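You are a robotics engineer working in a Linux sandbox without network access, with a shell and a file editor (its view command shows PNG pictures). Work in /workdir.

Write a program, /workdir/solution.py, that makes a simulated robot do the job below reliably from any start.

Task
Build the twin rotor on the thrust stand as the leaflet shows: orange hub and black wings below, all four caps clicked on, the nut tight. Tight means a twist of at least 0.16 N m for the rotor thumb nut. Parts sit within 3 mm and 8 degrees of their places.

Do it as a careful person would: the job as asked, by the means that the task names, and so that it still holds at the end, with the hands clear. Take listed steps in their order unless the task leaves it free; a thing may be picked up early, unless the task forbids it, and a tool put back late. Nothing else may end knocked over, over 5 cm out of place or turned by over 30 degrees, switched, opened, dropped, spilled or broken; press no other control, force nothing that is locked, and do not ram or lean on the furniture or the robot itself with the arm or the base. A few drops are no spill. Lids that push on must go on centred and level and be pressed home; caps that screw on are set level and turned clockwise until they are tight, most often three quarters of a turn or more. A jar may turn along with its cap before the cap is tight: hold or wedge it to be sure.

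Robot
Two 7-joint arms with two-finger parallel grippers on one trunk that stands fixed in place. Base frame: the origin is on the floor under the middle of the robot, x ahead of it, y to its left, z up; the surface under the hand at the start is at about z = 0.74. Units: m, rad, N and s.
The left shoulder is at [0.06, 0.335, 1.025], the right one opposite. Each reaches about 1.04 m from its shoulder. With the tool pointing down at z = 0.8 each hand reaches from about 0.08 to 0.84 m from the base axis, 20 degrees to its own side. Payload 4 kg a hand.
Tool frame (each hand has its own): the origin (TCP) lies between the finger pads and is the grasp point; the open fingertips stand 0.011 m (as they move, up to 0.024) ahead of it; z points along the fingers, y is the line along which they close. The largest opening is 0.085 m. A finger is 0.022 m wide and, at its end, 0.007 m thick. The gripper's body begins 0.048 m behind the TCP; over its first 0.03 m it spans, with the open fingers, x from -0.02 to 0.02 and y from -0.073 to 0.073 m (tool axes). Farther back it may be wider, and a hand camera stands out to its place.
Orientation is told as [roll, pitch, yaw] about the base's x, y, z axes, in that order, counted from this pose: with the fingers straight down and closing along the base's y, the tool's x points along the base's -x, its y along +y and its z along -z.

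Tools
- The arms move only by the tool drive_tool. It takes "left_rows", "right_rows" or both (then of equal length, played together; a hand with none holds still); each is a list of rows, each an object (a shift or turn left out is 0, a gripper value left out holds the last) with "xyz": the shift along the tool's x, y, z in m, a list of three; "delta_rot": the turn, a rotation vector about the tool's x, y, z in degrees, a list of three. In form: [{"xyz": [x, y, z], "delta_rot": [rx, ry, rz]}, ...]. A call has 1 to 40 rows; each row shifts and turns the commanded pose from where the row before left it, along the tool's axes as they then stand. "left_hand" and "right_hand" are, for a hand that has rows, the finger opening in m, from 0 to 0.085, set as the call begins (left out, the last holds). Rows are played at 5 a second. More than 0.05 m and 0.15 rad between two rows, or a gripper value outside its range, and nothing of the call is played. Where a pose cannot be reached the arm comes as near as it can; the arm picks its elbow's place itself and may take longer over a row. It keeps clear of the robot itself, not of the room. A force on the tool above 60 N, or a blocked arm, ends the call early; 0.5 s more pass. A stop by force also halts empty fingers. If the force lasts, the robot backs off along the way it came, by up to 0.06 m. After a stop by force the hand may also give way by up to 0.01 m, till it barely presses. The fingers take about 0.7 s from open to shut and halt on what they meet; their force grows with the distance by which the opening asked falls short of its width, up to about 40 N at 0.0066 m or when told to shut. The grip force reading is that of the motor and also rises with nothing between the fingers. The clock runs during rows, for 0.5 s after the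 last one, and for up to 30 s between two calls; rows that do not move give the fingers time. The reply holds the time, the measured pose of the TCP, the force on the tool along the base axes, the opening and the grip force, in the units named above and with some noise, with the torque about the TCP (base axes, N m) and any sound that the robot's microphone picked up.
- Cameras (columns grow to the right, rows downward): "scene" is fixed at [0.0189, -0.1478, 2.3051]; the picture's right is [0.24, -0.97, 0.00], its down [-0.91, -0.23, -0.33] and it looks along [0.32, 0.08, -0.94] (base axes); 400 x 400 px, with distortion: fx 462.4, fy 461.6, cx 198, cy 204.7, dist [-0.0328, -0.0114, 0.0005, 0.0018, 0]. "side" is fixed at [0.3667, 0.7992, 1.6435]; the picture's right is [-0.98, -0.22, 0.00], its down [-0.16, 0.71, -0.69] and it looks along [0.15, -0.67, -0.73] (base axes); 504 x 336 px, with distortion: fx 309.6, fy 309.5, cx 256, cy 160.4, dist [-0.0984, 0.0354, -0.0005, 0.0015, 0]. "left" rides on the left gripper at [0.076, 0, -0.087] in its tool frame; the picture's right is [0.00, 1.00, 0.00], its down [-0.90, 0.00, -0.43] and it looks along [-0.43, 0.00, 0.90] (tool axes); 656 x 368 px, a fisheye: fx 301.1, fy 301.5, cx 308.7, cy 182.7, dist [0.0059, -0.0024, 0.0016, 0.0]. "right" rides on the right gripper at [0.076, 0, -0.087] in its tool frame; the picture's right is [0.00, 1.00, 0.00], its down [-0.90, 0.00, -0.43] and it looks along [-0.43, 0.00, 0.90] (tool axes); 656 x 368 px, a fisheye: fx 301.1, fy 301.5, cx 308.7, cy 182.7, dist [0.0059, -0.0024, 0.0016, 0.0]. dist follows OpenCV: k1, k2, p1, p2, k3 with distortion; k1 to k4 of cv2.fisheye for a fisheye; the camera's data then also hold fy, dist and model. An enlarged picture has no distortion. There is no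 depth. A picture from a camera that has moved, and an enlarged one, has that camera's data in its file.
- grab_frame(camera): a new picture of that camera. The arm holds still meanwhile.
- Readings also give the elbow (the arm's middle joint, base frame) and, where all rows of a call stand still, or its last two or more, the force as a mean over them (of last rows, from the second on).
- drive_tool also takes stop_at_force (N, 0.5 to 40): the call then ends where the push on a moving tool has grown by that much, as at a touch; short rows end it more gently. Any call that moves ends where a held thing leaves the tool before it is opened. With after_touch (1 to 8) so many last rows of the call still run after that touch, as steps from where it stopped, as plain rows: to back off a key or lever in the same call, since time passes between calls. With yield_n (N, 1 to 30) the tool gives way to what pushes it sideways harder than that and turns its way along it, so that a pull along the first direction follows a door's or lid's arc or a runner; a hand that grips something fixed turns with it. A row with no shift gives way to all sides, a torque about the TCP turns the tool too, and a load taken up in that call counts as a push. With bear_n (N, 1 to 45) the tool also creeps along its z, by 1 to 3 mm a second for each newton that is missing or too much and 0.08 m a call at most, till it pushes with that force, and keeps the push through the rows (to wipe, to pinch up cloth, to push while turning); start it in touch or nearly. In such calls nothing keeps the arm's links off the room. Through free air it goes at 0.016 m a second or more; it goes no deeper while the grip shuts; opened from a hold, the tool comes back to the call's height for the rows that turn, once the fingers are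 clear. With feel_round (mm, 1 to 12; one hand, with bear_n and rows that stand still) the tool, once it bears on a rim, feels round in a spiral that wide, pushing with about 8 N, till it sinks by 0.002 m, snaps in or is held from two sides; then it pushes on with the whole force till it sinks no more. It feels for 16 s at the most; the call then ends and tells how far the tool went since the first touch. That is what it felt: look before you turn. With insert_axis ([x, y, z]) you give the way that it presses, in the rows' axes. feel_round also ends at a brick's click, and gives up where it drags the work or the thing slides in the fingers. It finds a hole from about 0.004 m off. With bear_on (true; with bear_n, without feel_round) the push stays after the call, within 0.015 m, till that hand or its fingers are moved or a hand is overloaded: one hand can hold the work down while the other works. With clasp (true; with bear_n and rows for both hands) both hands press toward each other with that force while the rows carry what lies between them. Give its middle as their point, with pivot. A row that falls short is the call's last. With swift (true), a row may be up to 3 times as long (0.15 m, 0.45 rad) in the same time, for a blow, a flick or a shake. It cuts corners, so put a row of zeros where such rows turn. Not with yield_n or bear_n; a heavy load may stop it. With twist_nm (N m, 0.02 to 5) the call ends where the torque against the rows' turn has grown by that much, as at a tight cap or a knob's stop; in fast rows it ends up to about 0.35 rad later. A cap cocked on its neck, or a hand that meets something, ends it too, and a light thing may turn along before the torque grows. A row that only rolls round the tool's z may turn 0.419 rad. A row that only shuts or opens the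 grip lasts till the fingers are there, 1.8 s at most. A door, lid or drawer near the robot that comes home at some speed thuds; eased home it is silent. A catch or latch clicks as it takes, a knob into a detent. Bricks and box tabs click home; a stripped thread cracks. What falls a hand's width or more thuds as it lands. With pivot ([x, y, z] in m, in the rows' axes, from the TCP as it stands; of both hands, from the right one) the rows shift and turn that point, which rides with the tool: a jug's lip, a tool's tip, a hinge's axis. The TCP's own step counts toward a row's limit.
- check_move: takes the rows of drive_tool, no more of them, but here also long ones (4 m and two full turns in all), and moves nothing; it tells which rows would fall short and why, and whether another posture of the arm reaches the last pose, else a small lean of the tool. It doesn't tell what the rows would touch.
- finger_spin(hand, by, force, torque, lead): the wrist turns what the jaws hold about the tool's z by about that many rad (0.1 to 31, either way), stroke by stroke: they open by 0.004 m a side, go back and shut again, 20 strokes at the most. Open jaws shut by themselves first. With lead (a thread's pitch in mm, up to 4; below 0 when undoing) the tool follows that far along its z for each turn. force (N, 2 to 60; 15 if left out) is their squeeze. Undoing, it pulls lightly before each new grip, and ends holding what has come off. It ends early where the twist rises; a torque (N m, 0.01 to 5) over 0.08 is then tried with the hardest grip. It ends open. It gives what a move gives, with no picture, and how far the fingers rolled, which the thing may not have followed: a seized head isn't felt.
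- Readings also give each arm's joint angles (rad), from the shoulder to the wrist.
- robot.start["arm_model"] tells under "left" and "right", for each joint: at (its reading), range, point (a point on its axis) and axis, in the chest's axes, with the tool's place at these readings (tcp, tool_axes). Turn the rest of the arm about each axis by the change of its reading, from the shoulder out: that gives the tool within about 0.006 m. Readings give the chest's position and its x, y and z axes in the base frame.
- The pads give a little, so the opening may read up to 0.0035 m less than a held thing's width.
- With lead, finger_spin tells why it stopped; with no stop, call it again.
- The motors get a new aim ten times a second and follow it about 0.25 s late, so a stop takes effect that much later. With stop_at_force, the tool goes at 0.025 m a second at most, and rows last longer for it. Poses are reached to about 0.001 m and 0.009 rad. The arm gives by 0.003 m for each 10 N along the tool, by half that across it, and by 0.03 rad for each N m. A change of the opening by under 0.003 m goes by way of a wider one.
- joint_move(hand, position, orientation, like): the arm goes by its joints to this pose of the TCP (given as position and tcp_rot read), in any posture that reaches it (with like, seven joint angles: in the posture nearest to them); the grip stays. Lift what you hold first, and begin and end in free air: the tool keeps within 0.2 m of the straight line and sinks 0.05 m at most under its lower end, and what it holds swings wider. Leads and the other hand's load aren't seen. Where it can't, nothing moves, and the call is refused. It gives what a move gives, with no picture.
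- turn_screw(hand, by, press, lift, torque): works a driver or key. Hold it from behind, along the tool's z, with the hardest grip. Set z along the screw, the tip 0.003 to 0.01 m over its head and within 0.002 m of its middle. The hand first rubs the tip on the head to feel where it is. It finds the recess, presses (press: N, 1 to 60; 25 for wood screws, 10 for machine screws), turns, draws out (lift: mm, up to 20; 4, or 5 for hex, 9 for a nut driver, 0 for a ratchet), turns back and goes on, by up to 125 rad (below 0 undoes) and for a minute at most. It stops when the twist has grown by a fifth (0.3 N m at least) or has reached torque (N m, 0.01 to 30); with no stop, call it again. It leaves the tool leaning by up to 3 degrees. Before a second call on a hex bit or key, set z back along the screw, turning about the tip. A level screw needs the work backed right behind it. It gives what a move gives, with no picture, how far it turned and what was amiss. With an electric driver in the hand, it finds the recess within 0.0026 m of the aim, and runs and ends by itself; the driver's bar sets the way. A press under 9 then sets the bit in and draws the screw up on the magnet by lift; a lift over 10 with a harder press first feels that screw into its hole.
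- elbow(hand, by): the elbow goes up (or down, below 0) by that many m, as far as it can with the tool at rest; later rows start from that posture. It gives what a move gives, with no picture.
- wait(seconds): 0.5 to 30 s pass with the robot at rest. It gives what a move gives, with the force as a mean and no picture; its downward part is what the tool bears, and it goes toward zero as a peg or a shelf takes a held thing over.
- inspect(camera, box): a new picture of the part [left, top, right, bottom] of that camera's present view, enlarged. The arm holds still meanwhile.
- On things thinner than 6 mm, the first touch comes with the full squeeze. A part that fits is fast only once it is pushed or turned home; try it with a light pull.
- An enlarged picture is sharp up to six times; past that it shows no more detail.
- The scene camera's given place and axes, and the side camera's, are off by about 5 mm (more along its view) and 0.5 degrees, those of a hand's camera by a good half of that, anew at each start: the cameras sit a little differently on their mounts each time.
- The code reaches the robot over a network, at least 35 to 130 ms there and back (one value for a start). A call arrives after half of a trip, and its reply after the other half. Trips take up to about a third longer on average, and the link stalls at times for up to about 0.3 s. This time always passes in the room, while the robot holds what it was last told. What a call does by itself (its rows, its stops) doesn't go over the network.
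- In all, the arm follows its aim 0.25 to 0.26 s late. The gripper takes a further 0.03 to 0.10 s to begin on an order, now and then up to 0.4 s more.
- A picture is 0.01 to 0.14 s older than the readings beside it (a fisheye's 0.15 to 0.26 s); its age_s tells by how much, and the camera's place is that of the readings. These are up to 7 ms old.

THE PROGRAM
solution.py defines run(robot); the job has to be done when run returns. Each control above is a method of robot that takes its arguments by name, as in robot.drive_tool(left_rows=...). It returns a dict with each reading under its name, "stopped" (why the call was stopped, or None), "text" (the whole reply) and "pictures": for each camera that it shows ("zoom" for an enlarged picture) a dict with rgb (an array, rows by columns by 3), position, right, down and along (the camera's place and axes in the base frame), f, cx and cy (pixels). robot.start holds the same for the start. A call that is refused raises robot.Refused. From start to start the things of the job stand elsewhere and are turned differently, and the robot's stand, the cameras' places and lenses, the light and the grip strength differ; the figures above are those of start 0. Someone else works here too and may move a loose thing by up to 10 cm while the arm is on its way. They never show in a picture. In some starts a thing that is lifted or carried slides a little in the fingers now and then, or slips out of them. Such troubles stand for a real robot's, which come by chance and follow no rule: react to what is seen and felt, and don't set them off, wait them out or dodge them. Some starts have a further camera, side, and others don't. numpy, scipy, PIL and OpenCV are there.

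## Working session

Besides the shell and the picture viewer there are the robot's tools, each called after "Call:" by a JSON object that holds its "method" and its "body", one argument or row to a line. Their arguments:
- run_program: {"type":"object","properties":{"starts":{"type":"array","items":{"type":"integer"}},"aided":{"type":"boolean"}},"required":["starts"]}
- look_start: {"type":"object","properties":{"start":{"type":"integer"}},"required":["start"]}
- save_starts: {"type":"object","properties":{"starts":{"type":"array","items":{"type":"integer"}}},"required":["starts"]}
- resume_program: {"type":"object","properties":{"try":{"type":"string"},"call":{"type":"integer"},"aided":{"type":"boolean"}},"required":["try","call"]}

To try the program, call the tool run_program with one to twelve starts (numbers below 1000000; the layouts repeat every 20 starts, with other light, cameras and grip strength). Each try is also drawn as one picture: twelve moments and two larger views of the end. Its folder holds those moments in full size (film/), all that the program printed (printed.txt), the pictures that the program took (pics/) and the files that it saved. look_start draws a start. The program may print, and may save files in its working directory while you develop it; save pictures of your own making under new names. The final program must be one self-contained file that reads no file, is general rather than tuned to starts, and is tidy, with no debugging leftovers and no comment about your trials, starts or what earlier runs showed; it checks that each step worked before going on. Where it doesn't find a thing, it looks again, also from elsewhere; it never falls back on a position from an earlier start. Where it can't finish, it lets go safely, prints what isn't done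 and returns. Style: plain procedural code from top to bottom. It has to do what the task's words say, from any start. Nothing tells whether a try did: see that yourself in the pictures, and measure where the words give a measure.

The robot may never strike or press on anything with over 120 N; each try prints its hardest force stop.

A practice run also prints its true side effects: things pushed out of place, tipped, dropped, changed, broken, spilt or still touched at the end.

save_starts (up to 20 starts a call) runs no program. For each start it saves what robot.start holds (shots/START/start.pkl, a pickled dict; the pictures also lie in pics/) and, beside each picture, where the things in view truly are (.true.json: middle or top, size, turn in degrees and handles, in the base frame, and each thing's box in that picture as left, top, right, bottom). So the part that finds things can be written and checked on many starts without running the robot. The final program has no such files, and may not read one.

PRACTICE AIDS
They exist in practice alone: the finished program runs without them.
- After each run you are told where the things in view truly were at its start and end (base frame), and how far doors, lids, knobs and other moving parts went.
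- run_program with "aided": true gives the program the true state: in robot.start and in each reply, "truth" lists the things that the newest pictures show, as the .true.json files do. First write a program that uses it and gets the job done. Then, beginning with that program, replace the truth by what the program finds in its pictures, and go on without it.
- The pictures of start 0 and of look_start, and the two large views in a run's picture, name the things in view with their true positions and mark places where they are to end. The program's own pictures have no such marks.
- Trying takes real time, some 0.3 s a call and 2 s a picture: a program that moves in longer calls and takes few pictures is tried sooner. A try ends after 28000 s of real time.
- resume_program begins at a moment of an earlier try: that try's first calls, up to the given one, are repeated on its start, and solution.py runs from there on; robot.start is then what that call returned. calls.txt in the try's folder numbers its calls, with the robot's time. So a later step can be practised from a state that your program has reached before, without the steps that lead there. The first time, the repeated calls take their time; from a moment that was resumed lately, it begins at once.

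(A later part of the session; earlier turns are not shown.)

```bash
cd /workdir && cat src/d_fit.py src/e_find.py
```

```text
# ---------------------------------------------------------------- fitting a shape's edges

def pixels(picture, points):
    """Where points of the base frame appear in a picture."""
    local = (points - picture["frame"][:3, 3]) @ picture["frame"][:3, :3]
    return picture["centre"] + picture["f"] * local[..., :2] / np.maximum(local[..., 2:], 1e-3)


def in_picture(picture, spots, border=3):
    rows, columns = picture["image"].shape[:2]
    return ((spots > border) & (spots < np.array([columns, rows]) - 1 - border)).all(-1)


def sample(image, spots):
    spots = spots.astype(np.float32)
    return cv2.remap(image, spots[..., 0], spots[..., 1], cv2.INTER_LINEAR,
                     borderMode=cv2.BORDER_REPLICATE)


def pixel_size(picture, place):
    depth = (place[:3, 3] - picture["frame"][:3, 3]) @ picture["frame"][:3, 2]
    return max(depth, 0.05) / picture["f"]


def visible_edges(model, place, picture, screens):
    """The edge points that a picture can show (in the part's frame), and their image normals."""
    eye = picture["frame"][None, :3, 3]
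    local_eye = carried(inverse(place), eye)[0]
    edges = [(model["points"], model["tangents"])]
    for x, y, radius, bottom, top in model["posts"]:
        away = local_eye[:2] - (x, y)
        spread = np.arccos(min(1.0, radius / np.linalg.norm(away)))
        for angle in np.arctan2(away[1], away[0]) + np.array([-spread, spread]):
            flank = np.array([x + radius * np.cos(angle), y + radius * np.sin(angle)]) / MM
            edges.append(line((*flank, bottom / MM), (*flank, top / MM)))
    points, tangents = (np.vstack(column) for column in zip(*edges))
    sight = unit(local_eye - points)
    keep = np.linalg.norm(np.cross(sight, tangents), axis=1) > 0.3
    keep &= ~hidden(model["solids"], points, local_eye, -0.1 * MM)
    placed = carried(place, points)
    for solids, where in list(screens) + picture["screens"]:
        back = inverse(where)
        keep &= ~hidden(solids, carried(back, placed), carried(back, eye)[0], 0.3 * MM)
    spots = pixels(picture, placed)
    keep &= in_picture(picture, spots)
    along = unit(pixels(picture, carried(place, points + 1e-4 * tangents)) - spots)
    return points[keep], np.c_[-along[:, 1], along[:, 0]][keep]


def nearest_edges(picture, spots, normals, span):
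    """Offset along each normal to the strongest edge within span pixels, and its strength."""
    offsets = np.arange(-int(span) - 3, int(span) + 4)
    along = np.c_[normals[:, 1], -normals[:, 0]]
    across = spots[:, None] + offsets[:, None] * normals[:, None]
    profile = sum(sample(picture["tones"], across + k * along[:, None]) for k in (-1.5, 0, 1.5)) / 3
    slope = np.linalg.norm(ndimage.gaussian_filter1d(profile, 0.9, axis=1, order=1), axis=2)
    peaks = (slope[:, 1:-1] >= slope[:, :-2]) & (slope[:, 1:-1] > slope[:, 2:])
    worth = peaks * slope[:, 1:-1] * np.exp(-(offsets[1:-1] / span) ** 2)
    best, rows = worth.argmax(1) + 1, np.arange(len(spots))
    before, peak, after = (slope[rows, best + k] for k in (-1, 0, 1))
    fine = np.clip(0.5 * (before - after) / np.minimum(before - 2 * peak + after, -1e-6), -1, 1)
    return offsets[best] + fine, peak * peaks[rows, best - 1]


def fit(model, place, pictures, sigma, screens=(), prior=None, pivot=None,
        spans=(2.5, 1.5, 1.0, 0.6, 0.6)):
    """Moves a shape onto the edges in the pictures; returns its frame and the share of edges seen.

    sigma is how far (mm, degrees) it may be from prior, along the axes of the frame pivot;
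    spans are the search widths in mm, one for each round.
    """
    prior = place if prior is None else prior
    pivot = prior if pivot is None else pivot
    sigma = np.array(sigma, float) * np.repeat([MM, DEG], 3) + 1e-7
    base = inverse(pivot) @ prior
    start = inverse(pivot) @ place @ inverse(base)
    change = np.r_[start[:3, 3], Rotation.from_matrix(start[:3, :3]).as_euler("xyz")]
    nudges = np.vstack([np.zeros(6), 1e-5 * np.eye(6)])
    share = 0.0
    for span in spans:
        places = pivot @ frame(*(change + nudges).T) @ base
        slopes, misses, strengths, sizes = [], [], [], []
        for picture in pictures:
            points, normals = visible_edges(model, places[0], picture, screens)
            if len(points):
                size = pixel_size(picture, places[0])
                spots = pixels(picture, carried(places, points))
                miss, strength = nearest_edges(picture, spots[0], normals,
                                               max(2.0, span * MM / size))
                slopes.append(((spots[1:] - spots[0]) * normals).sum(2).T * size / 1e-5)
                misses.append(miss * size)
                strengths.append(strength)
                sizes.append(np.full(len(points), size))
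        if sum(map(len, misses)) < 12:
            return place, 0.0
        slope, miss, strength, size = map(np.concatenate, (slopes, misses, strengths, sizes))
        noise = np.maximum(0.25 * span * MM, 0.6 * size)
        step = np.zeros(6)
        for _ in range(5):
            left = miss - slope @ step
            weight = strength / (strength + 0.02) / (1 + (left / noise) ** 2) / (4 * noise) ** 2
            step = np.linalg.solve(slope.T * weight @ slope + np.diag(sigma ** -2),
                                   slope.T @ (weight * miss) - change / sigma ** 2)
        change = change + step
        share = np.mean((np.abs(left) < np.maximum(0.45 * MM, 1.2 * size)) & (strength > 0.008))
    return pivot @ frame(*change) @ base, share


def best_places(model, places, pictures, step, screens=(), count=1):
    """Those of many frames, about step apart, whose edges match the pictures best."""
    middle = places[len(places) // 2]
    total = np.zeros(len(places))
    for picture in pictures:
        points, normals = visible_edges(model, middle, picture, screens)
        if len(points) < 12:
            continue
        every = len(points) // 120 + 1
        points, normals = points[::every], normals[::every].astype(np.float32)
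        blur = max(0.8, 0.45 * step / pixel_size(picture, middle))
        smooth = cv2.GaussianBlur(picture["tones"], (0, 0), blur)
        spots = pixels(picture, carried(places, points))
        ahead, behind = (sample(smooth, spots + k * blur * normals) for k in (1, -1))
        contrast = np.linalg.norm(ahead - behind, axis=2) * in_picture(picture, spots)
        total += (contrast / (contrast + 0.06)).mean(1)
    return places[np.argsort(-total)[:count]]


def grid(*ranges):
    """Frames on a grid; each of the six ranges is 0 or (reach, step), in mm or degrees."""
    axes = [np.arange(-(span[0] // span[1]), span[0] // span[1] + 1) * span[1] * scale
            if span else np.zeros(1) for span, scale in zip(ranges, np.repeat([MM, DEG], 3))]
    return frame(*(values.ravel() for values in np.meshgrid(*axes, indexing="ij")))


# ---------------------------------------------------------------- finding things by their colours

def dots(xs, ys, z):
    return np.array([[x, y, z] for x in xs for y in ys]) * MM


def hoop(radius, z):
    return ring(radius, z)[0][::int(2 + radius / 4)]


def hub_looks(colour):
    return [(colour, dots([41], [0], 6)), (colour, hoop(8.3, 34)),
            (colour, dots([-43, -38, -18, 18, 38, 43], [-6, 0, 6], 8)),
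            ("not " + colour, dots([-52, 52], [-5, 5], 3)),
            ("not " + colour, dots([-40, -30, 30, 40], [-20, 20], 6))]


def wing_looks(colour, tip):
    return [(tip, dots([140], [0], 5)), (tip, dots([134, 140, 146], [-4, 4], 7)),
            (colour, dots([55, 75, 95, 115, 124], [-8, 0, 8], 8)),
            (colour, dots([8, 16, 24, 32], [-3, 3], 11)),
            ("not " + tip, dots([135, 145, 156], [-17, 17], 5))]


def on_leaflet(ups, ys):
    return np.array([[148 * up, y, 264 * up] for up in ups for y in ys]) * MM


# What each thing looks like from above: patches of points with their colour.
LOOKS = {
    "leaflet": [("white", on_leaflet([0.03], [0])),
                ("white", on_leaflet([0.04, 0.1], range(-200, 201, 25))),
                ("white", on_leaflet([0.05, 0.1, 0.2, 0.3, 0.4], [-200, 200])),
                ("not white", dots([-12], range(-200, 201, 50), 0)),
                ("not white", on_leaflet([0.02, 0.06, 0.1], [-226])),
                ("not white", on_leaflet([0.02, 0.06, 0.1], [226]))],
    "rest": [("wood", dots([0], [40], 5)), ("wood", dots([-62, 62], [-45, -20, 0, 20, 45], 5)),
             ("wood", dots([-40, -15, 15, 40], [-47, 47], 5)),
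             ("not wood", dots([-78, 78], [-45, -20, 20, 45], 3)),
             ("not wood", dots([-55, -20, 20, 55], [-63, 63], 3))],
    "stand": [("black", dots([38], [0], 12)), ("black", dots([-50, 50], [-45, -20, 20, 45], 12)),
              ("black", dots([-25, 0, 25], [-69, 69], 12)), ("metal", dots([-7, 7], [-25, 25], 34)),
              ("not black", dots([-64, 64], [-60, -20, 20, 60], 3)),
              ("not black", dots([-40, 0, 40], [-84, 84], 3))],
    "panel": [("shade", dots([0], [0], 16)), ("metal", hoop(8.7, 16)),
              ("brown", dots([-32, -16, 0, 16, 32], [-32, 32], 3)),
              ("brown", dots([-32, 32], [-16, 0, 16], 3)), ("brown", hoop(20, 3))],
    "orange hub": hub_looks("orange"),
    "blue hub": hub_looks("blue"),
    "motor": [("shade", dots([0], [0], 20)), ("coil", hoop(14, 20)), ("not coil", hoop(29, 8)),
              ("shade", hoop(21, 17)), ("not coil", dots([-3, 3], [-3, 3], 20))],
    "black wing": wing_looks("black", "orange"),
    "white wing": wing_looks("white", "blue"),
    "nut": [("yellow", dots([10], [0], 16)), ("yellow", hoop(12, 16)), ("not yellow", hoop(24, 8))],
    "cap": [("red", dots([0], [0], 14)), ("red", hoop(4.5, 14)), ("not red", hoop(15, 7))],
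    "spacer": [("shade", dots([0], [0], 20)), ("shade", hoop(2.5, 20)), ("metal", hoop(8.3, 20)),
               ("not coil", hoop(15, 18)), ("not black", hoop(24, 8)), ("not white", hoop(17, 10))],
}
FURNITURE = ("stand", "leaflet", "rest", "wall")
# The turn after which a thing looks the same again; 0 for round things.
PERIOD = {"leaflet": 2 * np.pi, "rest": np.pi, "stand": np.pi, "panel": np.pi / 2, "orange hub": np.pi, "blue hub": np.pi,
          "black wing": 2 * np.pi, "white wing": 2 * np.pi,
          "motor": 0, "nut": 0, "cap": 0, "spacer": 0}


def table_grey(pictures):
    colours = np.vstack([picture["image"][:340:4, ::4].reshape(-1, 3) for picture in pictures])
    plain = (colours.max(1) < 1.35 * colours.min(1)) & (colours.min(1) > 60)
    return np.percentile(colours[plain], 60, axis=0).astype(np.float32)


def colour_maps(picture):
    """For each colour, how well each pixel has it (0 to 1), in the light of the table's grey."""
    if "colours" not in picture:
        balanced = picture["image"] / arms[picture["hand"]]["grey"]
        hue, sat, value = cv2.split(cv2.cvtColor(balanced, cv2.COLOR_RGB2HSV))

        def ramp(values, zero, one):
            return np.clip((values - zero) / (one - zero), 0, 1)

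        def tint(middle, width):
            return ramp(np.abs(wrap(hue - middle, 360)), width + 3, width)

        vivid, pale = ramp(sat, 0.25, 0.4), ramp(sat, 0.3, 0.15)
        picture["colours"] = {
            "red": tint(0, 7) * vivid * ramp(value, 0.4, 0.7), "yellow": tint(42, 5) * vivid,
            "orange": tint(18, 5) * vivid, "blue": tint(222, 12) * vivid,
            "wood": tint(34, 8) * ramp(sat, 0.2, 0.3),
            "brown": tint(13, 11) * ramp(sat, 0.08, 0.2),
            "coil": cv2.dilate(tint(23, 12) * ramp(sat, 0.15, 0.3), np.ones((3, 3))),
            "black": ramp(value, 0.85, 0.6) * pale, "white": ramp(value, 1.1, 1.35) * pale,
            "shade": ramp(value, 1.0, 0.65), "metal": ramp(value, 0.45, 0.75) * pale}
    return picture["colours"]


def colour_at(picture, colour, points):
    spots = pixels(picture, points)
    columns, rows = np.moveaxis(np.clip(spots + 0.5, 0, len(picture["image"]) - 1).astype(int), -1, 0)
    values = colour_maps(picture)[colour.removeprefix("not ")][rows, columns]
    return (1 - values if colour.startswith("not ") else values) * in_picture(picture, spots)


def colour_score(kind, picture, places):
    score = 1.0
    for colour, points in LOOKS[kind][1:]:
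        score = score * colour_at(picture, colour, carried(places, points)).mean(-1)
    return score


def in_sight(picture, points, screens):
    seen = in_picture(picture, pixels(picture, points))
    for solids, where in list(screens) + picture["screens"]:
        back = inverse(where)
        eye = carried(back, picture["frame"][None, :3, 3])[0]
        seen[seen] = ~hidden(solids, carried(back, points[seen]), eye, 0)
    return seen


def colour_guesses(kind, picture, area, screens):
    """Scores and frames where the colours of a picture suggest the thing, within an area."""
    step = (5 if kind in FURNITURE else 2) * MM
    colour, (anchor,) = LOOKS[kind][0]
    xs, ys = np.meshgrid(np.arange(*area[0], step), np.arange(*area[1], step))
    seeds = np.c_[xs.ravel(), ys.ravel(), np.full(xs.size, TABLE + anchor[2])]
    seeds = seeds[colour_at(picture, colour, seeds) > 0.5]
    seeds = seeds[in_sight(picture, seeds, screens)]
    if kind == "panel":
        seeds = seeds[colour_at(picture, "brown", seeds[:, None] + hoop(25, -13)).mean(1) > 0.5]
    if not len(seeds):
        return []
    best, yaws = np.zeros(len(seeds)), np.zeros(len(seeds))
    places = np.tile(np.eye(4), (len(seeds), 1, 1))
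    for yaw in np.arange(0, PERIOD[kind], 5 * DEG) if PERIOD[kind] else [0.0]:
        places[:] = frame(yaw=yaw)
        places[:, :3, 3] = seeds - places[0, :3, :3] @ anchor
        score = colour_score(kind, picture, places)
        yaws[score > best] = yaw
        best = np.maximum(best, score)
    guesses = []
    while best.max() > 0.12 and len(guesses) < 8:
        index = best.argmax()
        guesses.append((best[index], frame(*seeds[index], yaw=yaws[index]) @ frame(*-anchor)))
        best[np.linalg.norm(seeds - seeds[index], axis=1) < 0.015] = 0
    return guesses


def looseness(kind):
    """How far (mm, degrees) a thing on the table may be from a first guess at it."""
    if "wing" in kind:
        return [5, 5, 5, 8, 5, 5]
    return [5, 5, 0.3, 0, 0, 5 if PERIOD[kind] else 0]


def middle(kind, place):
    return place @ frame(0.07 if "wing" in kind else 0.0)


def overlap(kind, place, things):
    """Whether the middle of a thing would lie in or on one of some others."""
    point = carried(middle(kind, place), np.array([[0, 0, 0.006]]))
    for thing in things:
        local = carried(inverse(thing["place"]), point)
        if distance_to(SHAPES[thing["kind"]]["bulk"], local)[0] < 0.005:
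            return True
    return False


def find(kind, pictures, area, count, screens=()):
    """Up to count things of a kind that the pictures show on the table, the surest first."""
    guesses = [guess for picture in pictures
               for guess in colour_guesses(kind, picture, area, screens)]
    found, tried = [], []
    for _, guess in sorted(guesses, key=lambda guess: -guess[0])[:12 + 6 * count]:
        sure = [thing for thing in found if thing["score"] > 0.55]
        if len(sure) == count:
            break
        if overlap(kind, guess, sure) or any(gap(guess, other) < 0.006 for other in tried):
            continue
        probes = carried(guess, np.vstack([points for _, points in LOOKS[kind]]))
        views = [picture for picture in pictures if in_sight(picture, probes, screens).mean() > 0.8]
        place = guess
        if kind in FURNITURE:
            places = guess @ grid((24, 4), (24, 4), 0, 0, 0, (6, 3))
            place = best_places(SHAPES[kind], places, views, 4 * MM, screens)[0]
        place, share = fit(SHAPES[kind], place, views, looseness(kind), screens,
                           spans=(5, 4, 3, 2, 1.5, 1))
        tried += [guess, place]
        if share:
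            colours = np.mean([colour_score(kind, picture, place) ** 0.5 for picture in views])
            found.append({"kind": kind, "place": place, "score": share * colours})
    things = []
    for thing in sorted(found, key=lambda thing: -thing["score"]):
        if thing["score"] > 0.15 and not overlap(kind, thing["place"], things):
            things.append(thing)
    return things[:count]
```

```bash
cd /workdir && cat src/f_reach.py src/g_calibrate.py src/h_plan.py
```

```text
# ---------------------------------------------------------------- reach and room

WRIST, STRETCH = 0.3096, 0.70


def forward(hand, joints):
    """For a stack of joint angles: the tool's frames, their Jacobians and the elbow's heights."""
    model = arms[hand]["model"]
    place = np.tile(world["chest"], (len(joints), 1, 1))
    turn = np.tile(np.eye(4), (len(joints), 1, 1))
    axes, points = [], []
    for axis, point, angle in zip(unit(np.array(model["axis"])), np.array(model["point"]),
                                  (joints - model["at"]).T):
        axes.append(place[:, :3, :3] @ axis)
        points.append(place[:, :3, :3] @ point + place[:, :3, 3])
        turn[:, :3, :3] = Rotation.from_rotvec(np.outer(angle, axis)).as_matrix()
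        turn[:, :3, 3] = point - turn[:, :3, :3] @ point
        place = place @ turn
    tool = frame(*model["tcp"])
    tool[:3, :3] = np.transpose(model["tool_axes"])
    tools, axes, points = place @ tool, np.stack(axes, 1), np.stack(points, 1)
    jacobians = np.concatenate([np.cross(axes, tools[:, None, :3, 3] - points), axes], -1)
    return tools, np.swapaxes(jacobians, 1, 2), points[:, 3, 2]


def follow(hand, joints, goals):
    """The least joint motion that brings the tool to nearby goals, and what then remains."""
    for _ in range(2):
        tools, jacobians, elbows = forward(hand, joints)
        turns = Rotation.from_matrix(goals[:, :3, :3] @ np.swapaxes(tools[:, :3, :3], 1, 2))
        misses = np.c_[goals[:, :3, 3] - tools[:, :3, 3], turns.as_rotvec()]
        flipped = np.swapaxes(jacobians, 1, 2)
        step = flipped @ np.linalg.solve(jacobians @ flipped + 2e-5 * np.eye(6), misses[..., None])
        joints = joints + np.clip(step[..., 0], -0.5, 0.5)
    return joints, np.linalg.norm(misses[:, :3], axis=1), elbows


def along_paths(paths, count):
    """Each of a stack of paths (lists of poses) with every piece cut into count steps."""
    shares = (np.arange(count)[:, None] + 1) / count
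    poses = paths[:, :-1, None] + shares * np.diff(paths, axis=1)[:, :, None]
    return poses.reshape(len(paths), -1, 6)


def strain(hand, paths):
    """How hard each path is on the arm, coming from its parking place; infinite if out of reach."""
    paths = np.concatenate([np.tile(PARK[hand], (len(paths), 1, 1)), paths], 1)
    poses = np.concatenate([along_paths(paths[:, :2], 16), along_paths(paths[:, 1:], 6)], 1)
    lowest, highest = np.transpose(arms[hand]["model"]["range"])
    lowest[3] += 0.12
    joints = np.tile(arms[hand]["home"], (len(paths), 1))
    worst = np.zeros(len(paths))
    for goals in np.swapaxes(tool_frame(poses), 0, 1):
        joints, misses, elbows = follow(hand, joints, goals)
        margin = np.minimum(joints - lowest, highest - joints)
        cost = 3 * np.exp(-np.maximum(margin, 0) / 0.15).sum(1) + 10 * np.maximum(1.15 - elbows, 0)
        cost += 0.25 * np.exp(-joints[:, 3])
        worst = np.maximum(worst, np.where((margin.min(1) < 0) | (misses > 0.02), np.inf, cost))
    return worst


def wrist_offset(hand, poses):
    """From the shoulder to the wrist."""
    shoulder = world["chest"] @ np.r_[arms[hand]["model"]["point"][1], 1]
    return (tool_frame(poses) @ [0, 0, -WRIST, 1] - shoulder)[..., :3]


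def wound(hand, tools):
    """The poses of tool frames, with the yaw in the range through which that wrist can turn."""
    offset = wrist_offset(hand, tool_pose(tools))
    return tool_pose(tools, np.arctan2(offset[..., 1], offset[..., 0]) + SIDE[hand] * np.pi)


def backed(poses, distance):
    """Poses drawn back along the fingers."""
    result = np.array(poses, float)
    result[..., :3] -= distance * tool_frame(poses)[..., :3, 2]
    return result


def aloft(hand, poses):
    """Poses raised to the height for travel, and drawn in as far as the arm's length requires."""
    result = np.array(poses, float)
    result[..., 2] = np.maximum(result[..., 2], TABLE + SHAFT_TIP + 0.07)
    offset = wrist_offset(hand, result)
    span = np.linalg.norm(offset[..., :2], axis=-1, keepdims=True)
    most = np.sqrt(STRETCH ** 2 - offset[..., 2:] ** 2)
    result[..., :2] += unit(offset[..., :2]) * (np.clip(span, 0.25, most) - span)
    return result


def skin(solids, spacing):
    """Points all over the surfaces of solids."""
    def steps(start, end):
        return np.linspace(start, end, int((end - start) / spacing) + 2)

    points = []
    for kind, size in solids:
        if kind == "block":
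            cloud = np.stack(np.meshgrid(*map(steps, *size)), -1).reshape(-1, 3)
            points.append(cloud[((cloud == size[0]) | (cloud == size[1])).any(1)])
        else:
            angles, heights = np.meshgrid(steps(0, 2 * np.pi * size[2]) / size[2], steps(*size[3:]))
            points.append(np.c_[size[0] + size[2] * np.cos(angles).ravel(),
                                size[1] + size[2] * np.sin(angles).ravel(), heights.ravel()])
    return np.vstack(points)


def distance_to(solids, points):
    """The distance from each point to the nearest solid; below zero inside one."""
    distances = []
    for kind, size in solids:
        if kind == "block":
            over = np.maximum(size[0] - points, points - size[1])
        else:
            over = np.c_[np.linalg.norm(points[:, :2] - size[:2], axis=1) - size[2],
                         np.maximum(size[3] - points[:, 2], points[:, 2] - size[4])]
        distances.append(np.linalg.norm(np.maximum(over, 0), axis=1) + np.minimum(over.max(1), 0))
    return np.min(distances, axis=0)


def room(tools, points, things):
    """For each tool frame and thing, how far the points that ride on the tool stay from it."""
    cloud = carried(tools, points).astype(np.float32)
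    lowest, highest = cloud.min(1), cloud.max(1)
    result = np.full((len(tools), len(things) + 1), 0.03)
    result[:, -1] = lowest[:, 2] - TABLE + 0.004
    for column, thing in enumerate(things):
        model = SHAPES[thing["kind"]]
        corners = carried(thing["place"], model["corners"])
        low, high = corners.min(0) - 0.02, corners.max(0) + 0.02
        near = np.flatnonzero(((lowest < high) & (highest > low)).all(1))
        rows, columns = np.nonzero(((cloud[near] > low) & (cloud[near] < high)).all(2))
        if len(rows):
            local = carried(inverse(thing["place"]), cloud[near[rows], columns])
            np.minimum.at(result[:, column], near[rows], distance_to(model["bulk"], local))
    return result


def crowding(paths, opening, things, load=None):
    """How close each path comes to things; infinite if the hand or its load would touch one."""
    poses = np.concatenate([paths[:, :1], along_paths(paths, 5)], 1) if paths.shape[1] > 1 else paths
    tools = tool_frame(poses).reshape(-1, 4, 4)
    fingers = finger_solids(opening)
    pads, links = fingers[0:2] + fingers[4:6], fingers[2:4] + fingers[6:8]
    clouds = [(skin(pads, 0.006), 0.0), (skin(links + HAND_SOLIDS, 0.013), 0.004)]
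    if load is not None:
        clouds.append((load, 0.0))
    cost = np.zeros(len(paths))
    for points, margin in clouds:
        free = room(tools, points, things).reshape(*poses.shape[:2], -1).min(1) - margin
        cost += np.where(free > 0.0004, 3 * np.exp(-np.abs(free) / 0.003), np.inf).sum(1)
    return cost


def park(robot, hand):
    """Takes a hand up and out of the way, and its arm back into its usual posture."""
    arm = arms[hand]
    drive(robot, hand, [aloft(hand, arm["pose"]), PARK[hand]])
    if np.abs(arm["joints"] - arm["home"]).max() > 0.45:
        position, orientation = PARK[hand][:3].tolist(), PARK[hand][3:].tolist()
        arm["pose"][5] = PARK[hand][5]
        note(robot.joint_move(hand=hand, position=position, orientation=orientation,
                              like=arm["home"].tolist()))


def wake(robot):
    """Takes in what the start tells about the robot."""
    world["chest"] = frame(*robot.start["chest position"])
    world["chest"][:3, :3] = np.transpose(robot.start["chest axes"])
    for hand, arm in arms.items():
        arm.update(model=robot.start["arm_model"][hand], lens=robot.start["pictures"][hand],
                   pose=np.zeros(6), calibration=np.zeros(9))
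        home = np.array([[-0.55, 0.27, 0.0, 1.44, 0.0, 1.44, 1.09]])
        arm["home"] = follow(hand, home, tool_frame([PARK[hand]]))[0][0]
    note(robot.start)


# ---------------------------------------------------------------- calibrating on the stand's screws

def socket_pixel(picture, point):
    """Where the dark socket of the screw near a point appears; None if it doesn't show."""
    step = 0.1 * MM
    xs, ys = np.mgrid[-110:111, -110:111] * step
    points = point + np.stack([xs, ys, 0 * xs], -1)
    spots = pixels(picture, points)
    grey = np.log(sample(picture["image"].mean(2).astype(np.float32), spots) + 10)
    radius = np.hypot(xs, ys)[70:-70, 70:-70]
    head, socket = (radius > 2.7 * MM) & (radius < 3.5 * MM), radius < 2 * MM
    match = cv2.filter2D(grey, -1, (head / head.sum() - socket / socket.sum()).astype(np.float32))
    best = np.unravel_index(match.argmax(), match.shape)
    if match[best] > 0.3 and in_picture(picture, spots[best], 15):
        return spots[best]
    return None


def solve_calibration(pictures, stand):
    """The camera's calibration, the stand's frame as that hand knows it, and the typical miss."""
    sightings = []
    for index, picture in enumerate(pictures):
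        screws = carried(stand, SCREWS)
        seen = in_sight(picture, screws, [(SHAPES["stand"]["solids"][1:], stand)])
        for screw, point in zip(SCREWS[seen], screws[seen]):
            spot = socket_pixel(picture, point)
            if spot is not None:
                sightings.append((index, screw, spot))

    def moved_stand(values):
        return stand @ frame(*values[9:12], yaw=values[12])

    def misses(values):
        views = [placed_picture(picture, values[:9]) for picture in pictures]
        place = moved_stand(values)
        off = [(pixels(views[index], carried(place, screw[None]))[0] - spot)
               * pixel_size(views[index], place) / (0.15 * MM) for index, screw, spot in sightings]
        turns = [Rotation.from_matrix(view["tool"][:3, :3] @ view["reading"][:3, :3].T).as_rotvec()
                 / 0.0015 for view in views]
        return np.concatenate(off + turns + [values / 0.006])

    solved = least_squares(misses, np.zeros(13), x_scale=1e-3, loss="soft_l1")
    miss = np.median(np.abs(solved.fun[:2 * len(sightings)])) * 0.15 * MM
    return solved.x[:9], moved_stand(solved.x), miss if len(sightings) >= 14 else np.inf


def view_poses(hand, point, distance, tilt, yaws):
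    """Poses from which the camera sees a point a little short of the fingertips."""
    tools = tool_frame([[0, 0, 0, 0, -tilt, yaw] for yaw in yaws])
    tools[:, :3, 3] = point - (tools @ MOUNT @ [0, -0.3 * distance, distance, 1])[:, :3]
    return wound(hand, tools)


def calibration_views(hand, stand):
    """Five poses above the shaft's tip that differ as much as they can, ordered by their yaw."""
    point, yaws = stand[:3, 3] + [0, 0, SCREWS[0, 2]], np.arange(0, 360, 15) * DEG
    poses = np.vstack([view_poses(hand, point, distance, tilt * DEG, yaws)
                       for distance, tilt in ((0.31, 0), (0.32, 20), (0.35, 35), (0.42, 35))])
    poses = poses[poses[:, 2] > TABLE + SHAFT_TIP + 0.025]
    cost = strain(hand, poses[:, None]) + crowding(poses[:, None], 0.085, world["things"])
    poses = poses[cost < max(2.0, np.sort(cost)[8])]
    turns = tool_frame(poses)[:, :3, :3].reshape(-1, 9)
    chosen = [np.abs(poses[:, 5]).argmax()]
    while len(chosen) < 5:
        chosen.append(np.linalg.norm(turns[:, None] - turns[chosen], axis=2).min(1).argmax())
    return sorted(poses[chosen], key=lambda pose: -abs(pose[5]))


def calibrate(robot, hand, stand):
    """Calibrates a hand's camera, with more pictures if the first ones don't agree."""
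    pictures = []
    for rise in (0.0, 0.02, 0.01):
        for pose in calibration_views(hand, stand):
            drive(robot, hand, [shifted(pose, dz=rise)], rest=3)
            pictures.append(snap(robot, hand, stand[:3, 3], 0.095))
        calibration, place, miss = solve_calibration(pictures, stand)
        if miss < 0.25 * MM:
            arms[hand].update(calibration=calibration, stand=place)
            return True
    return False


# ---------------------------------------------------------------- choosing hand and grip

WIDTH = {"motor": 44 * MM, "spacer": 22 * MM, "cap": 16 * MM, "nut": 32 * MM, "panel": 24 * MM,
         "orange hub": 22 * MM, "blue hub": 22 * MM, "black wing": 16 * MM, "white wing": 16 * MM}
# How far above a part's foot the fingertips end.
GRIP_HEIGHT = {"motor": 3 * MM, "spacer": 3 * MM, "cap": 2.5 * MM, "nut": 2.5 * MM,
               "panel": 5 * MM, "orange hub": 15 * MM, "blue hub": 15 * MM}
# Lean of the hand toward a wing's tip (degrees) and the pads' lowest corner on its root (mm).
WING_GRIPS = [(15, 24, 4.4), (0, 14, 6.5), (25, 22, 3.7), (38, 21, 2.6), (-15, -6, 6.5),
              (-25, 18.5, 3)]


def grip_frame(kind, yaw, tilt, corner, height, camera):
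    """The tool's frame in a part's frame, with the pads' lowest corner at (corner, height).

    The hand leans toward the x axis, turned by yaw; its camera is on the "low" or "high" side.
    """
    tip = frame(yaw=yaw) @ frame(corner, 0, height, 0, tilt) @ frame(-11 * MM)
    return tip @ frame(yaw=np.pi * (camera == "low")) @ FINGERS_DOWN @ frame(z=-tip_reach(WIDTH[kind]))


def grips(kind):
    """The ways to hold a part, as (cost, the tool's frame in the part's), the cheapest first."""
    options = []
    for camera in ("low", "high"):
        if "wing" in kind:
            for rank, (outward, corner, height) in enumerate(WING_GRIPS):
                yaw = np.pi * (outward < 0)
                options.append((0.15 * rank, grip_frame(
                    kind, yaw, abs(outward) * DEG, np.cos(yaw) * corner * MM, height * MM, camera)))
        else:
            for tilt in np.array([0, 15, 25, 38][camera == "high":]) * DEG:
                corner = max(4, 11 - 12 * np.sin(tilt)) * MM
                for yaw in np.array([0, 25, -25, 40, -40] if "hub" in kind else [0]) * DEG:
                    options.append((1.5 * tilt ** 2 + 0.5 * abs(yaw), grip_frame(
                        kind, yaw, tilt, corner, GRIP_HEIGHT[kind], camera)))
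    return sorted(options, key=lambda option: option[0])


def likenesses(kind):
    """The turns about a part's bore that leave it looking the same."""
    return frame(yaw=np.arange(0, 2 * np.pi - 0.01, PERIOD[kind] or 15 * DEG))


def pick_paths(hand, tools):
    """Ways down to parts: from aloft to a viewpoint, along the fingers, and the last bit plumb."""
    poses = wound(hand, tools)
    above = shifted(poses, dz=0.012)
    viewpoint = backed(above, 0.055)
    return np.stack([aloft(hand, viewpoint), viewpoint, above, poses], 1)


def place_paths(hand, tools, drop):
    """Ways down to seats: from aloft to a height of drop above them, and then plumb."""
    poses = wound(hand, tools)
    above = shifted(poses, dz=drop)
    return np.stack([aloft(hand, above), above, shifted(poses, dz=0.002)], 1)


def path_costs(hand, paths, kind, grip, spare, things, part=None):
    """What it takes to follow each path with open fingers, and all but its end with a part."""
    cost = strain(hand, paths)
    load = carried(inverse(grip), skin(SHAPES[kind]["bulk"], 0.008))
    others = [thing for thing in things if thing is not part]
    for piece, opening, obstacles, cloud in ((paths[:, -1:], spare, things, None),
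                                             (paths, spare, things, None),
                                             (paths[:, :-1], 0.0, others, load)):
        able = np.isfinite(cost)
        if able.any():
            cost[able] += crowding(piece[able], WIDTH[kind] + opening, obstacles, cloud) / 3
    return cost


def plans(parts, seat, drop, upright=False):
    """Ways to bring one of some parts of a kind to a seat, the easiest first."""
    kind, things, found = parts[0]["kind"], world["things"], []
    turns = likenesses(kind)
    for spare, extra in ((0.012, 0.0), (0.006, 1.0)):
        for effort, grip in grips(kind):
            if upright and lean(grip @ FINGERS_DOWN) > DEG:
                continue
            if found and min(plan["cost"] for plan in found) < effort + extra + 2.0:
                break
            for hand in HANDS:
                within = [part for part in parts
                          if SIDE[hand] * (part["place"][1, 3] - world["stand"][1, 3]) > -0.25]
                paths = place_paths(hand, seat @ turns @ grip, drop)
                placing = path_costs(hand, paths, kind, grip, 0.008, things) if within else [np.inf]
                for part in within if np.isfinite(placing).any() else []:
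                    ways = pick_paths(hand, part["place"] @ turns @ grip)
                    picking = path_costs(hand, ways, kind, grip, spare, things, part)
                    swing = np.abs(ways[:, None, -1, 5] - paths[:, -1, 5])
                    total = effort + extra + picking[:, None] + placing + 0.1 * swing
                    first, second = np.unravel_index(total.argmin(), total.shape)
                    if np.isfinite(total.min()):
                        found.append({"cost": total.min(), "hand": hand, "part": part, "grip": grip,
                                      "opening": WIDTH[kind] + spare, "picked": turns[first],
                                      "placed": turns[second]})
    return sorted(found, key=lambda plan: plan["cost"])


# ---------------------------------------------------------------- the leaflet's steps

def rotor(hub, wing):
    return [(kind, hub, frame(yaw=end) @ frame(PIN_RADIUS, 0, height))
            for kind, height in ((wing, HUB_FLOOR), ("cap", HUB_FLOOR + ROOT_HEIGHT))
            for end in (0, np.pi)]


# Each step: the part, what it goes on, and its seat in the frame of that.
STEPS = [("motor", "stand", frame(z=FLANGE)),
         ("orange hub", "stand", frame(z=60 * MM, yaw=np.pi / 2)),
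         *rotor("orange hub", "black wing"),
         ("spacer", "stand", frame(z=94 * MM)),
         ("motor", "stand", frame(z=114 * MM)),
         ("blue hub", "stand", frame(z=134 * MM)),
         *rotor("blue hub", "white wing"),
         ("panel", "stand", frame(z=168 * MM)),
         ("nut", "stand", frame(z=SHOULDER))]
```

```bash
cd /workdir && cat src/i_work.py hooks.py off.py k.py dev.py rep.py mkworlds.py
```

```text
# ---------------------------------------------------------------- taking stock

PARTS = {"panel": 1, "orange hub": 1, "blue hub": 1, "motor": 2, "black wing": 2, "white wing": 2,
         "nut": 1, "cap": 4, "spacer": 1}
# Viewpoints of the left hand, mirrored for the right: x, y, pitch and yaw (degrees).
SURVEY = [(0.38, 0.40, 0, 90), (0.62, 0.40, 0, 90), (0.62, 0.10, 0, 90), (0.38, 0.10, 0, 90),
          (0.40, 0.25, -40, 25)]


def survey(robot, hand):
    pictures = []
    for x, y, pitch, yaw in SURVEY:
        drive(robot, hand, [np.array([x, y * SIDE[hand], 1.07, 0, pitch * DEG, yaw * DEG * SIDE[hand]])],
              rest=2)
        pictures.append(snap(robot, hand, (arms[hand]["tool"] @ MOUNT @ [0, 0, 1, 1])[:3], 1))
    arms[hand].setdefault("grey", table_grey(pictures[:-1]))
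    park(robot, hand)
    return pictures


def screens_of(things):
    return [(SHAPES[thing["kind"]]["solids"], thing["place"]) for thing in things]


def screens_near(thing):
    return screens_of(other for other in world["things"] if other is not thing
                      and other["kind"] != "wall" and gap(other["place"], thing["place"]) < 0.3)


def loose(kind):
    return [thing for thing in world["things"] if thing["kind"] == kind and not thing.get("mounted")]


def take_stock(robot):
    """Finds the stand, calibrates both cameras on it, and finds all else."""
    pictures = survey(robot, "left") + survey(robot, "right")
    world["things"] = find("stand", pictures, [(0.3, 0.85), (-0.3, 0.3)], 1)
    for hand in HANDS:
        calibrate(robot, hand, world["things"][0]["place"])
        park(robot, hand)
        log(hand, arms[hand]["calibration"] * 1000, fmt(arms[hand]["stand"]))  # dev
    x, y = np.mean([arm["stand"][:2, 3] for arm in arms.values()], 0)
    stand = world["stand"] = frame(x, y, TABLE, yaw=wrap(heading(arms["left"]["stand"]), np.pi))
    pictures = [placed_picture(picture, arms[picture["hand"]]["calibration"]) for picture in pictures]
    area = [(x - 0.28, x + 0.39), (y - 0.62, y + 0.6)]
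    things = [{"kind": "stand", "place": stand, "mounted": True}, {"kind": "wall", "place": stand}]
    things += find("leaflet", pictures, [(x + 0.05, x + 0.39), area[1]], 1)
    screens = screens_of(things)
    things += find("rest", pictures, area, 2, screens)
    for kind, count in PARTS.items():
        things += find(kind, pictures, area, count, screens)
    world["things"] = things
    log("; ".join("%s %.2f" % (t["kind"], t.get("score", 1)) for t in things[2:]))  # dev


# ---------------------------------------------------------------- picking up

def settle(robot, hand, goal, tolerance=0.15 * MM):
    """Brings the tool exactly to a pose close by."""
    trace = []  # dev
    for _ in range(6):
        miss = goal - arms[hand]["pose"]
        trace.append("%.2f/%.1f" % (np.linalg.norm(miss[:3]) * 1000, np.linalg.norm(miss[3:]) * 1000))  # dev
        if np.linalg.norm(miss[:3]) < tolerance and np.linalg.norm(miss[3:]) < 0.004:
            break
        drive(robot, hand, [goal], rest=1)
    detail("   settle", *trace)  # dev


def pose_near(hand, tool):
    return tool_pose(tool, arms[hand]["pose"][5])


def size_of(kind):
    """The middle of a part in its own frame, and the radius of a ball about that which holds it."""
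    corners = SHAPES[kind]["corners"]
    return corners.mean(0), np.linalg.norm(np.ptp(corners, axis=0)) / 2


def portrait(robot, hand, kind, place, margin=0.012):
    centre, radius = size_of(kind)
    return snap(robot, hand, carried(place, centre[None])[0], radius + margin)


def pick_up(robot, plan):
    """Picks a part up; returns its frame in the tool's, or None if that didn't work."""
    hand, part, grip = plan["hand"], plan["part"], plan["picked"] @ plan["grip"]
    kind, arm = part["kind"], arms[hand]
    high, viewpoint, _, _ = pick_paths(hand, (part["place"] @ grip)[None])[0]
    pictures = []
    for pose in (high, viewpoint):
        drive(robot, hand, [pose], rest=3, opening=0.085 if pose is high else plan["opening"])
        pictures.append(portrait(robot, hand, kind, part["place"]))
    place, share = fit(SHAPES[kind], part["place"], pictures, looseness(kind), screens_near(part),
                       spans=(4, 2.5, 1.5, 1, 0.6, 0.6))
    detail("   seen", fmt(place), "%.2f" % share, "moved", fmt(inverse(part["place"]) @ place))  # dev
    if share < 0.5:
        return None
    part["place"] = place
    high, viewpoint, above, goal = pick_paths(hand, (place @ grip)[None])[0]
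    drive(robot, hand, [above], stop_at_force=5)
    settle(robot, hand, above, 0.4 * MM)
    if drive(robot, hand, [goal], step=0.003, stop_at_force=5)["stopped"]:
        detail("   stopped", DEV["reply"]["stopped"])  # dev
        drive(robot, hand, [above, viewpoint])
        return None
    settle(robot, hand, goal, 0.3 * MM)
    before = arm["tool"]
    drive(robot, hand, [], rest=3, opening=0.0)
    detail("   shut", "%.1f" % (arm["width"] * 1000), arm["force"], DEV["reply"][hand + "_grip_force"], fmt(inverse(before) @ arm["tool"]))  # dev
    held = inverse(arm["tool"]) @ place @ plan["picked"]
    held[1, 3] = 0.0
    drive(robot, hand, [above], step=0.006)
    drive(robot, hand, [viewpoint, high])
    if not holding(hand, kind):
        return None
    world["things"] = [thing for thing in world["things"] if thing is not part]
    return held


def holding(hand, kind):
    return -4.5 * MM < arms[hand]["width"] - WIDTH[kind] < 2 * MM


# ---------------------------------------------------------------- putting on

def measure_held(picture, kind, held):
    """The frame of a held part in the tool's, from a picture, and the share of its edges seen."""
    tool = picture["tool"]
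    expected = tool @ held
    across = np.arctan2(held[1, 0], held[1, 1])
    pivot = expected @ frame(yaw=-across)
    place, share = fit(SHAPES[kind], expected, [picture],
                       [1.5, 0.7, 0.1, 0.3, 0.4, 3 if PERIOD[kind] else 0], pivot=pivot,
                       spans=(2, 1.2, 0.8, 0.5, 0.5))
    detail("   held", fmt(inverse(expected) @ place), "%.2f" % share)  # dev
    free, free_share = fit(SHAPES[kind], place, [picture], [5, 1, 5, 2, 8, 3 if PERIOD[kind] else 0], pivot=pivot, prior=expected, spans=(1.2, 0.8, 0.5, 0.5))  # dev
    detail("   free", fmt(inverse(expected) @ free), "%.2f" % free_share)  # dev
    return inverse(picture["reading"]) @ place, share


def measure_hub(picture, hub, extra=()):
    place, share = fit(SHAPES[hub["kind"]], hub["place"], [picture], [0.4, 0.4, 0.05, 0, 0, 2],
                       screens_near(hub) + list(extra), spans=(2, 1.2, 0.8, 0.5, 0.5))
    detail("   hub", fmt(inverse(hub["place"]) @ place), "%.2f" % share)  # dev
    if share > 0.5:
        change = place @ inverse(hub["place"])
        for thing in world["things"]:
            if thing is hub or thing.get("on") is hub:
                thing["place"] = change @ thing["place"]


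def height_over(hand, held, seat):
    return (arms[hand]["tool"] @ held)[2, 3] - seat[2, 3]


def lower(robot, hand, held, seat, height, step, force):
    """Lowers a held part plumb to a height over its seat; tells whether something stopped it."""
    goal = shifted(arms[hand]["pose"], dz=height - height_over(hand, held, seat))
    reply = drive(robot, hand, [goal], step=step, stop_at_force=force)
    detail("   lower to %.1f:" % (height * 1000), fmt(inverse(seat) @ arms[hand]["tool"] @ held), arms[hand]["force"], (reply["stopped"] or "")[:60], sounds(reply))  # dev
    return bool(reply["stopped"])


def feel_in(robot, hand, held, seat, force=10):
    down = arms[hand]["tool"][:3, :3].T @ [0, 0, -1]
    reply = drive(robot, hand, [], rest=2, bear_n=force, feel_round=3, insert_axis=down.tolist())
    detail("   feel:", fmt(inverse(seat) @ arms[hand]["tool"] @ held), arms[hand]["force"], reply["text"][:400])  # dev


def put_on(robot, plan, held, base, local, drop):
    hand, part = plan["hand"], plan["part"]
    kind, arm = part["kind"], arms[hand]
    local = local @ plan["placed"]
    high, hover, _ = place_paths(hand, (base["place"] @ local @ inverse(held))[None], drop)[0]
    drive(robot, hand, [high])
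    drive(robot, hand, [hover], rest=3)
    if not holding(hand, kind):
        return False
    centre, radius = size_of(kind)
    if base["kind"] == "stand":
        picture = portrait(robot, hand, kind, arm["tool"] @ held)
    else:
        picture = snap(robot, hand, (base["place"] @ local)[:3, 3] + [0, 0, 0.015], 0.06)
    held, share = measure_held(picture, kind, held)
    if base["kind"] != "stand":
        measure_hub(picture, base, [(SHAPES[kind]["solids"], arm["tool"] @ held)])
    seat = base["place"] @ local
    entry = drop - 0.008
    settle(robot, hand, pose_near(hand, seat @ frame(z=entry + 0.003) @ inverse(held)))
    if kind == "nut":
        lower(robot, hand, held, seat, entry - 0.004, 0.001, 4)
        for _ in range(4):
            reply = note(robot.finger_spin(hand=hand, by=31, force=15, torque=0.25, lead=1.25))
            detail("   spin", fmt(inverse(seat) @ arms[hand]["tool"] @ held), reply["text"][:600])  # dev
            if height_over(hand, held, seat) < 0.002:
                break
    else:
        past = entry - (0.021 if base["kind"] == "stand" else 0.005)
        if lower(robot, hand, held, seat, max(past, 0.003), 0.001, 4):
            feel_in(robot, hand, held, seat)
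        if height_over(hand, held, seat) > 0.008:
            lower(robot, hand, held, seat, 0.004, 0.005, 10)
        lower(robot, hand, held, seat, -0.012 if kind == "cap" else -0.003, 0.001, 25 if kind == "cap" else 5)
        if height_over(hand, held, seat) > 0.0025:
            log("   NOT SEATED")  # dev
            portrait(robot, hand, kind, arm["tool"] @ held)  # dev
            return False
        drive(robot, hand, [shifted(arm["pose"], dz=0.0003 * max(0, arm["force"][2] - 1))])
    part.update(place=seat, mounted=True, on=base)
    world["things"].append(part)
    reply = drive(robot, hand, [], rest=3, opening=WIDTH[kind] + 0.008)
    drive(robot, hand, [shifted(arm["pose"], dz=0.04)], rest=3, step=0.02)
    picture = snap(robot, hand, seat[:3, 3] + [0, 0, 0.01], 0.07)
    place, share = fit(SHAPES[kind], seat, [picture], [0.5, 0.5, 3, 0, 3 if "wing" in kind else 0, 3 if PERIOD[kind] else 0],
                       screens_near(part))
    detail("   after", fmt(inverse(seat) @ place), "%.2f" % share)  # dev
    if "hub" in kind:
        measure_hub(picture, part)
    elif base["kind"] != "stand":
        measure_hub(picture, base)
    drive(robot, hand, [hover if hover[2] > arm["pose"][2] else arm["pose"], high])
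    return True


def do_step(robot, kind, base_kind, local):
    base = next(thing for thing in world["things"] if thing["kind"] == base_kind)
    drop = (SHAFT_TIP if base_kind == "stand" else PIN_TOP) - local[2, 3] + 0.008
    options = plans(loose(kind), base["place"] @ local, drop, kind == "nut")
    if not options:
        log(kind, "NO PLAN")  # dev
        return False
    plan = options[0]
    log(kind, describe(plan))  # dev
    held = pick_up(robot, plan)
    if held is None or not put_on(robot, plan, held, base, local, drop):
        return False
    park(robot, plan["hand"])
    return True


def build(robot, first=0):
    for index in range(first, len(STEPS)):
        checkpoint(index)  # dev
        if not do_step(robot, *STEPS[index]):
            print("Not done from here on:", STEPS[index][0])
            return


def run(robot):
    wake(robot)
    for hand in HANDS:
        park(robot, hand)
    take_stock(robot)
    build(robot)


# ================================================================ DEV HOOKS
import pickle, time, re, copy
np.set_printoptions(precision=2, suppress=True, linewidth=170)
T0 = time.time()
DEV = {"n": 0, "t": 0, "calls": 0}
def fmt(T):
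    return '[%.1f %.1f %.1f | %.1f %.1f %.1f]' % (*(T[:3,3]*1000), *Rotation.from_matrix(T[:3,:3]).as_euler('xyz',degrees=True))
_snap, _run = snap, run
class Proxy:
    def __init__(self, robot): self._r = robot; self.start = robot.start; self.Refused = robot.Refused
    def __getattr__(self, name):
        def call(**kw):
            DEV["calls"] += 1
            try: r = getattr(self._r, name)(**kw)
            except self._r.Refused as e:
                detail("REFUSED", name, e); raise
            if "t" in r: DEV["t"] = r["t"]; DEV["reply"] = r
            with open("replies.txt", "a") as f:
                f.write("%d %s %s\n%s\n" % (DEV["calls"], name, {k: (len(v) if k.endswith("rows") else v) for k, v in kw.items()}, r.get("text")))
            return r
        return call
def sounds(reply):
    return " ".join(l for l in reply["text"].splitlines() if re.search("sound|click|thud|crack|microphone|heard", l))
def snap(robot, hand, point, radius):
    p = _snap(robot, hand, point, radius)
    DEV["n"] += 1
    q = {k: v for k, v in p.items() if k not in ("tones", "image")}
    q["png"] = cv2.imencode(".png", p["image"][:, :, ::-1])[1]; q["t"] = DEV["t"]
    q["calibration"] = arms[hand]["calibration"].copy(); q["things"] = world.get("things"); q["grey"] = arms[hand].get("grey")
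    pickle.dump(q, open("s%03d.pkl" % DEV["n"], "wb"))
    p["n"] = DEV["n"]
    return p
def detail(*a):
    with open("detail.txt", "a") as f: print("[%.0f/%.0f c%d #%d]" % (DEV["t"], time.time() - T0, DEV["calls"], DEV["n"]), *a, file=f)
def log(*a):
    detail(*a)
def describe(pl):
    G = pl['grip']; t = lean(G @ FINGERS_DOWN) / DEG * (1 if G[2, 0] <= 1e-6 else -1)
    return '%s tilt %+.0f cost %.1f from %s' % (pl['hand'], t, pl['cost'], fmt(pl["part"]["place"]))
def checkpoint(index):
    A = {h: dict(a, lens=dict(a["lens"], rgb=np.zeros(a["lens"]["rgb"].shape[:2] + (0,)))) for h, a in arms.items()}
    pickle.dump((world, A, DEV["calls"], DEV["n"]), open("state%02d.pkl" % index, "wb"))
    detail("checkpoint", index)
def restore(robot, blob):
    W, A, DEV["calls"], DEV["n"] = pickle.loads(blob)
    world.update(W)
    for h in HANDS: arms[h].update(A[h])
    return Proxy(robot)
def run(robot):
    _run(Proxy(robot))
    print("sim %.0f s, real %.0f s, %d pictures" % (DEV["t"], time.time() - T0, DEV["n"]))
exec(open('k.py').read())
W=pickle.load(open('worlds.pkl','rb'))
def desc(pl):
    G=pl['grip']; t=lean(G@FINGERS_DOWN)/DEG*(1 if G[2,0]<=1e-6 else -1)
    return '%s%+.0f(%.1f)'%(pl['hand'][0],t,pl['cost'])
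for s in map(int,sys.argv[1:]):
    world['things']=W[s]; world['stand']=W[s][0]['place']; W[s][0]['mounted']=True
    out=[]; t0=time.time()
    for kind,base,seat in STEPS:
        B=[t for t in world['things'] if t['kind']==base][0]['place']
        parts=[t for t in world['things'] if t['kind']==kind and not t.get('mounted')]
        drop=(SHAFT_TIP if base=='stand' else PIN_TOP)-seat[2,3]+.008
        pl=plans(parts,B@seat,drop,kind=='nut')
        out.append(kind[:1]+kind.split()[-1][:2]+':'+(desc(pl[0]) if pl else 'NONE'))
        part=pl[0]['part'] if pl else parts[0]
        part['place']=B@seat; part['mounted']=True
    print(s,world['stand'][:2,3],'%.0fs'%(time.time()-t0),' '.join(out),flush=True)
exec(open('dev.py').read())
d=pickle.load(open('shots/0/start.pkl','rb'))
def setup(d):
    world['chest']=frame(*d['chest position'])
    for h in HANDS:
        arms[h].update(model=d['arm_model'][h],lens=d['pictures'][h],pose=np.zeros(6),calibration=np.zeros(9))
    note(d)
    for h in HANDS:
        q=np.array([[-0.53*1,0.3,0,1.4,0,1.45,1.07]]); 
        for _ in range(10): q,m,e=follow(h,q,tool_frame(PARK[h])[None])
        arms[h]['home']=q[0]
setup(d)
import glob, pickle, sys, time, json
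for _f in sorted(glob.glob('/workdir/src/*.py'))+['/workdir/devutil.py']: exec(compile(open(_f).read(),_f,'exec'))
np.set_printoptions(precision=3,suppress=True,linewidth=170)
from tr import truth
def load(f, cal=None):
    q=pickle.load(open(f,'rb')); q['image']=cv2.imdecode(q['png'],1)[:,:,::-1].copy(); q['tones']=np.sqrt(q['image'].astype(np.float32)/255)
    return q if cal is None else placed_picture(q,cal)
def pics(run, *ns):
    fs=[f'/workdir/runs/{run}/s{n:03d}.pkl' for n in ns] if ns else sorted(glob.glob(f'/workdir/runs/{run}/s[0-9]*.pkl'))
    return [load(f) for f in fs]
NAMES={'ring motor':'motor','orange rotor hub':'orange hub','blue rotor hub':'blue hub','black rotor wing':'black wing','white rotor wing':'white wing','spacer sleeve':'spacer','solar panel':'panel','pin cap':'cap','rotor thumb nut':'nut'}
def true_frame(t):
    k=NAMES[t['name']]; T=frame(*t['centre'],0,0,t['yaw']*DEG)
    if 'wing' in k: return T@frame(pitch=(t['tilt']*DEG if t['tilt'] in(3,) else 0))@frame(-.0705,0,-.005)
    return T@frame(z=-t['size'][2]/2)
def true_parts(s): return [(NAMES[t['name']],true_frame(t)) for t in truth(s%20) if t['name'] in NAMES]
STARTS=[0,1,4,6,7,8,9,11,13,14,17,19]
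import sys,re
# rep.py run first last : compact view of replies
run,a,b=sys.argv[1],int(sys.argv[2]),int(sys.argv[3]); hand=sys.argv[4]
txt=open(f'/workdir/runs/{run}/replies.txt').read()
for m in re.finditer(r'^(\d+) (\w+) (\{.*?\})\n(.*?)(?=^\d+ \w+ \{|\Z)',txt,re.S|re.M):
    n=int(m[1])
    if a<=n<=b:
        L=m[4].splitlines()
        keep=[l.split(': ',1)[1].replace(', ',' ') for l in L if l.startswith('t:') or (l.startswith(hand+'_') and not re.search('elbow|torque|grip_force|mean',l))]
        other=[l for l in L if not re.match('t:|left_|right_|chest|(left|right) joints allow',l)]
        print(n,m[2],re.sub(r"['{}]",'',m[3])[:90],'|',' '.join(keep),'|',' / '.join(other)[:int(sys.argv[5]) if len(sys.argv)>5 else 200])
exec(open('dev.py').read())
W={}
for s in STARTS:
    P=pics(f'010_start{s}')
    for h in HANDS: arms[h]['grey']=table_grey([p for p in P if p['hand']==h][:4])
    S=find('stand',P,[(.3,.85),(-.3,.3)],1)[0]['place']; x,y=S[:2,3]
    L=find('leaflet',P,[(x+.05,x+.4),(y-.1,y+.6)],1)
    R=find('rest',P,[(x-.28,x+.42),(y-.62,y+.62)],2)
    print(s,fmt(S),[(fmt(l['place']),round(l['score'],2)) for l in L+R])
    S=frame(x,y,.74)
    W[s]=[{'kind':'stand','place':S},{'kind':'wall','place':S}]+L+R+[{'kind':k,'place':T} for k,T in true_parts(s)]
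pickle.dump(W,open('worlds.pkl','wb'))
```

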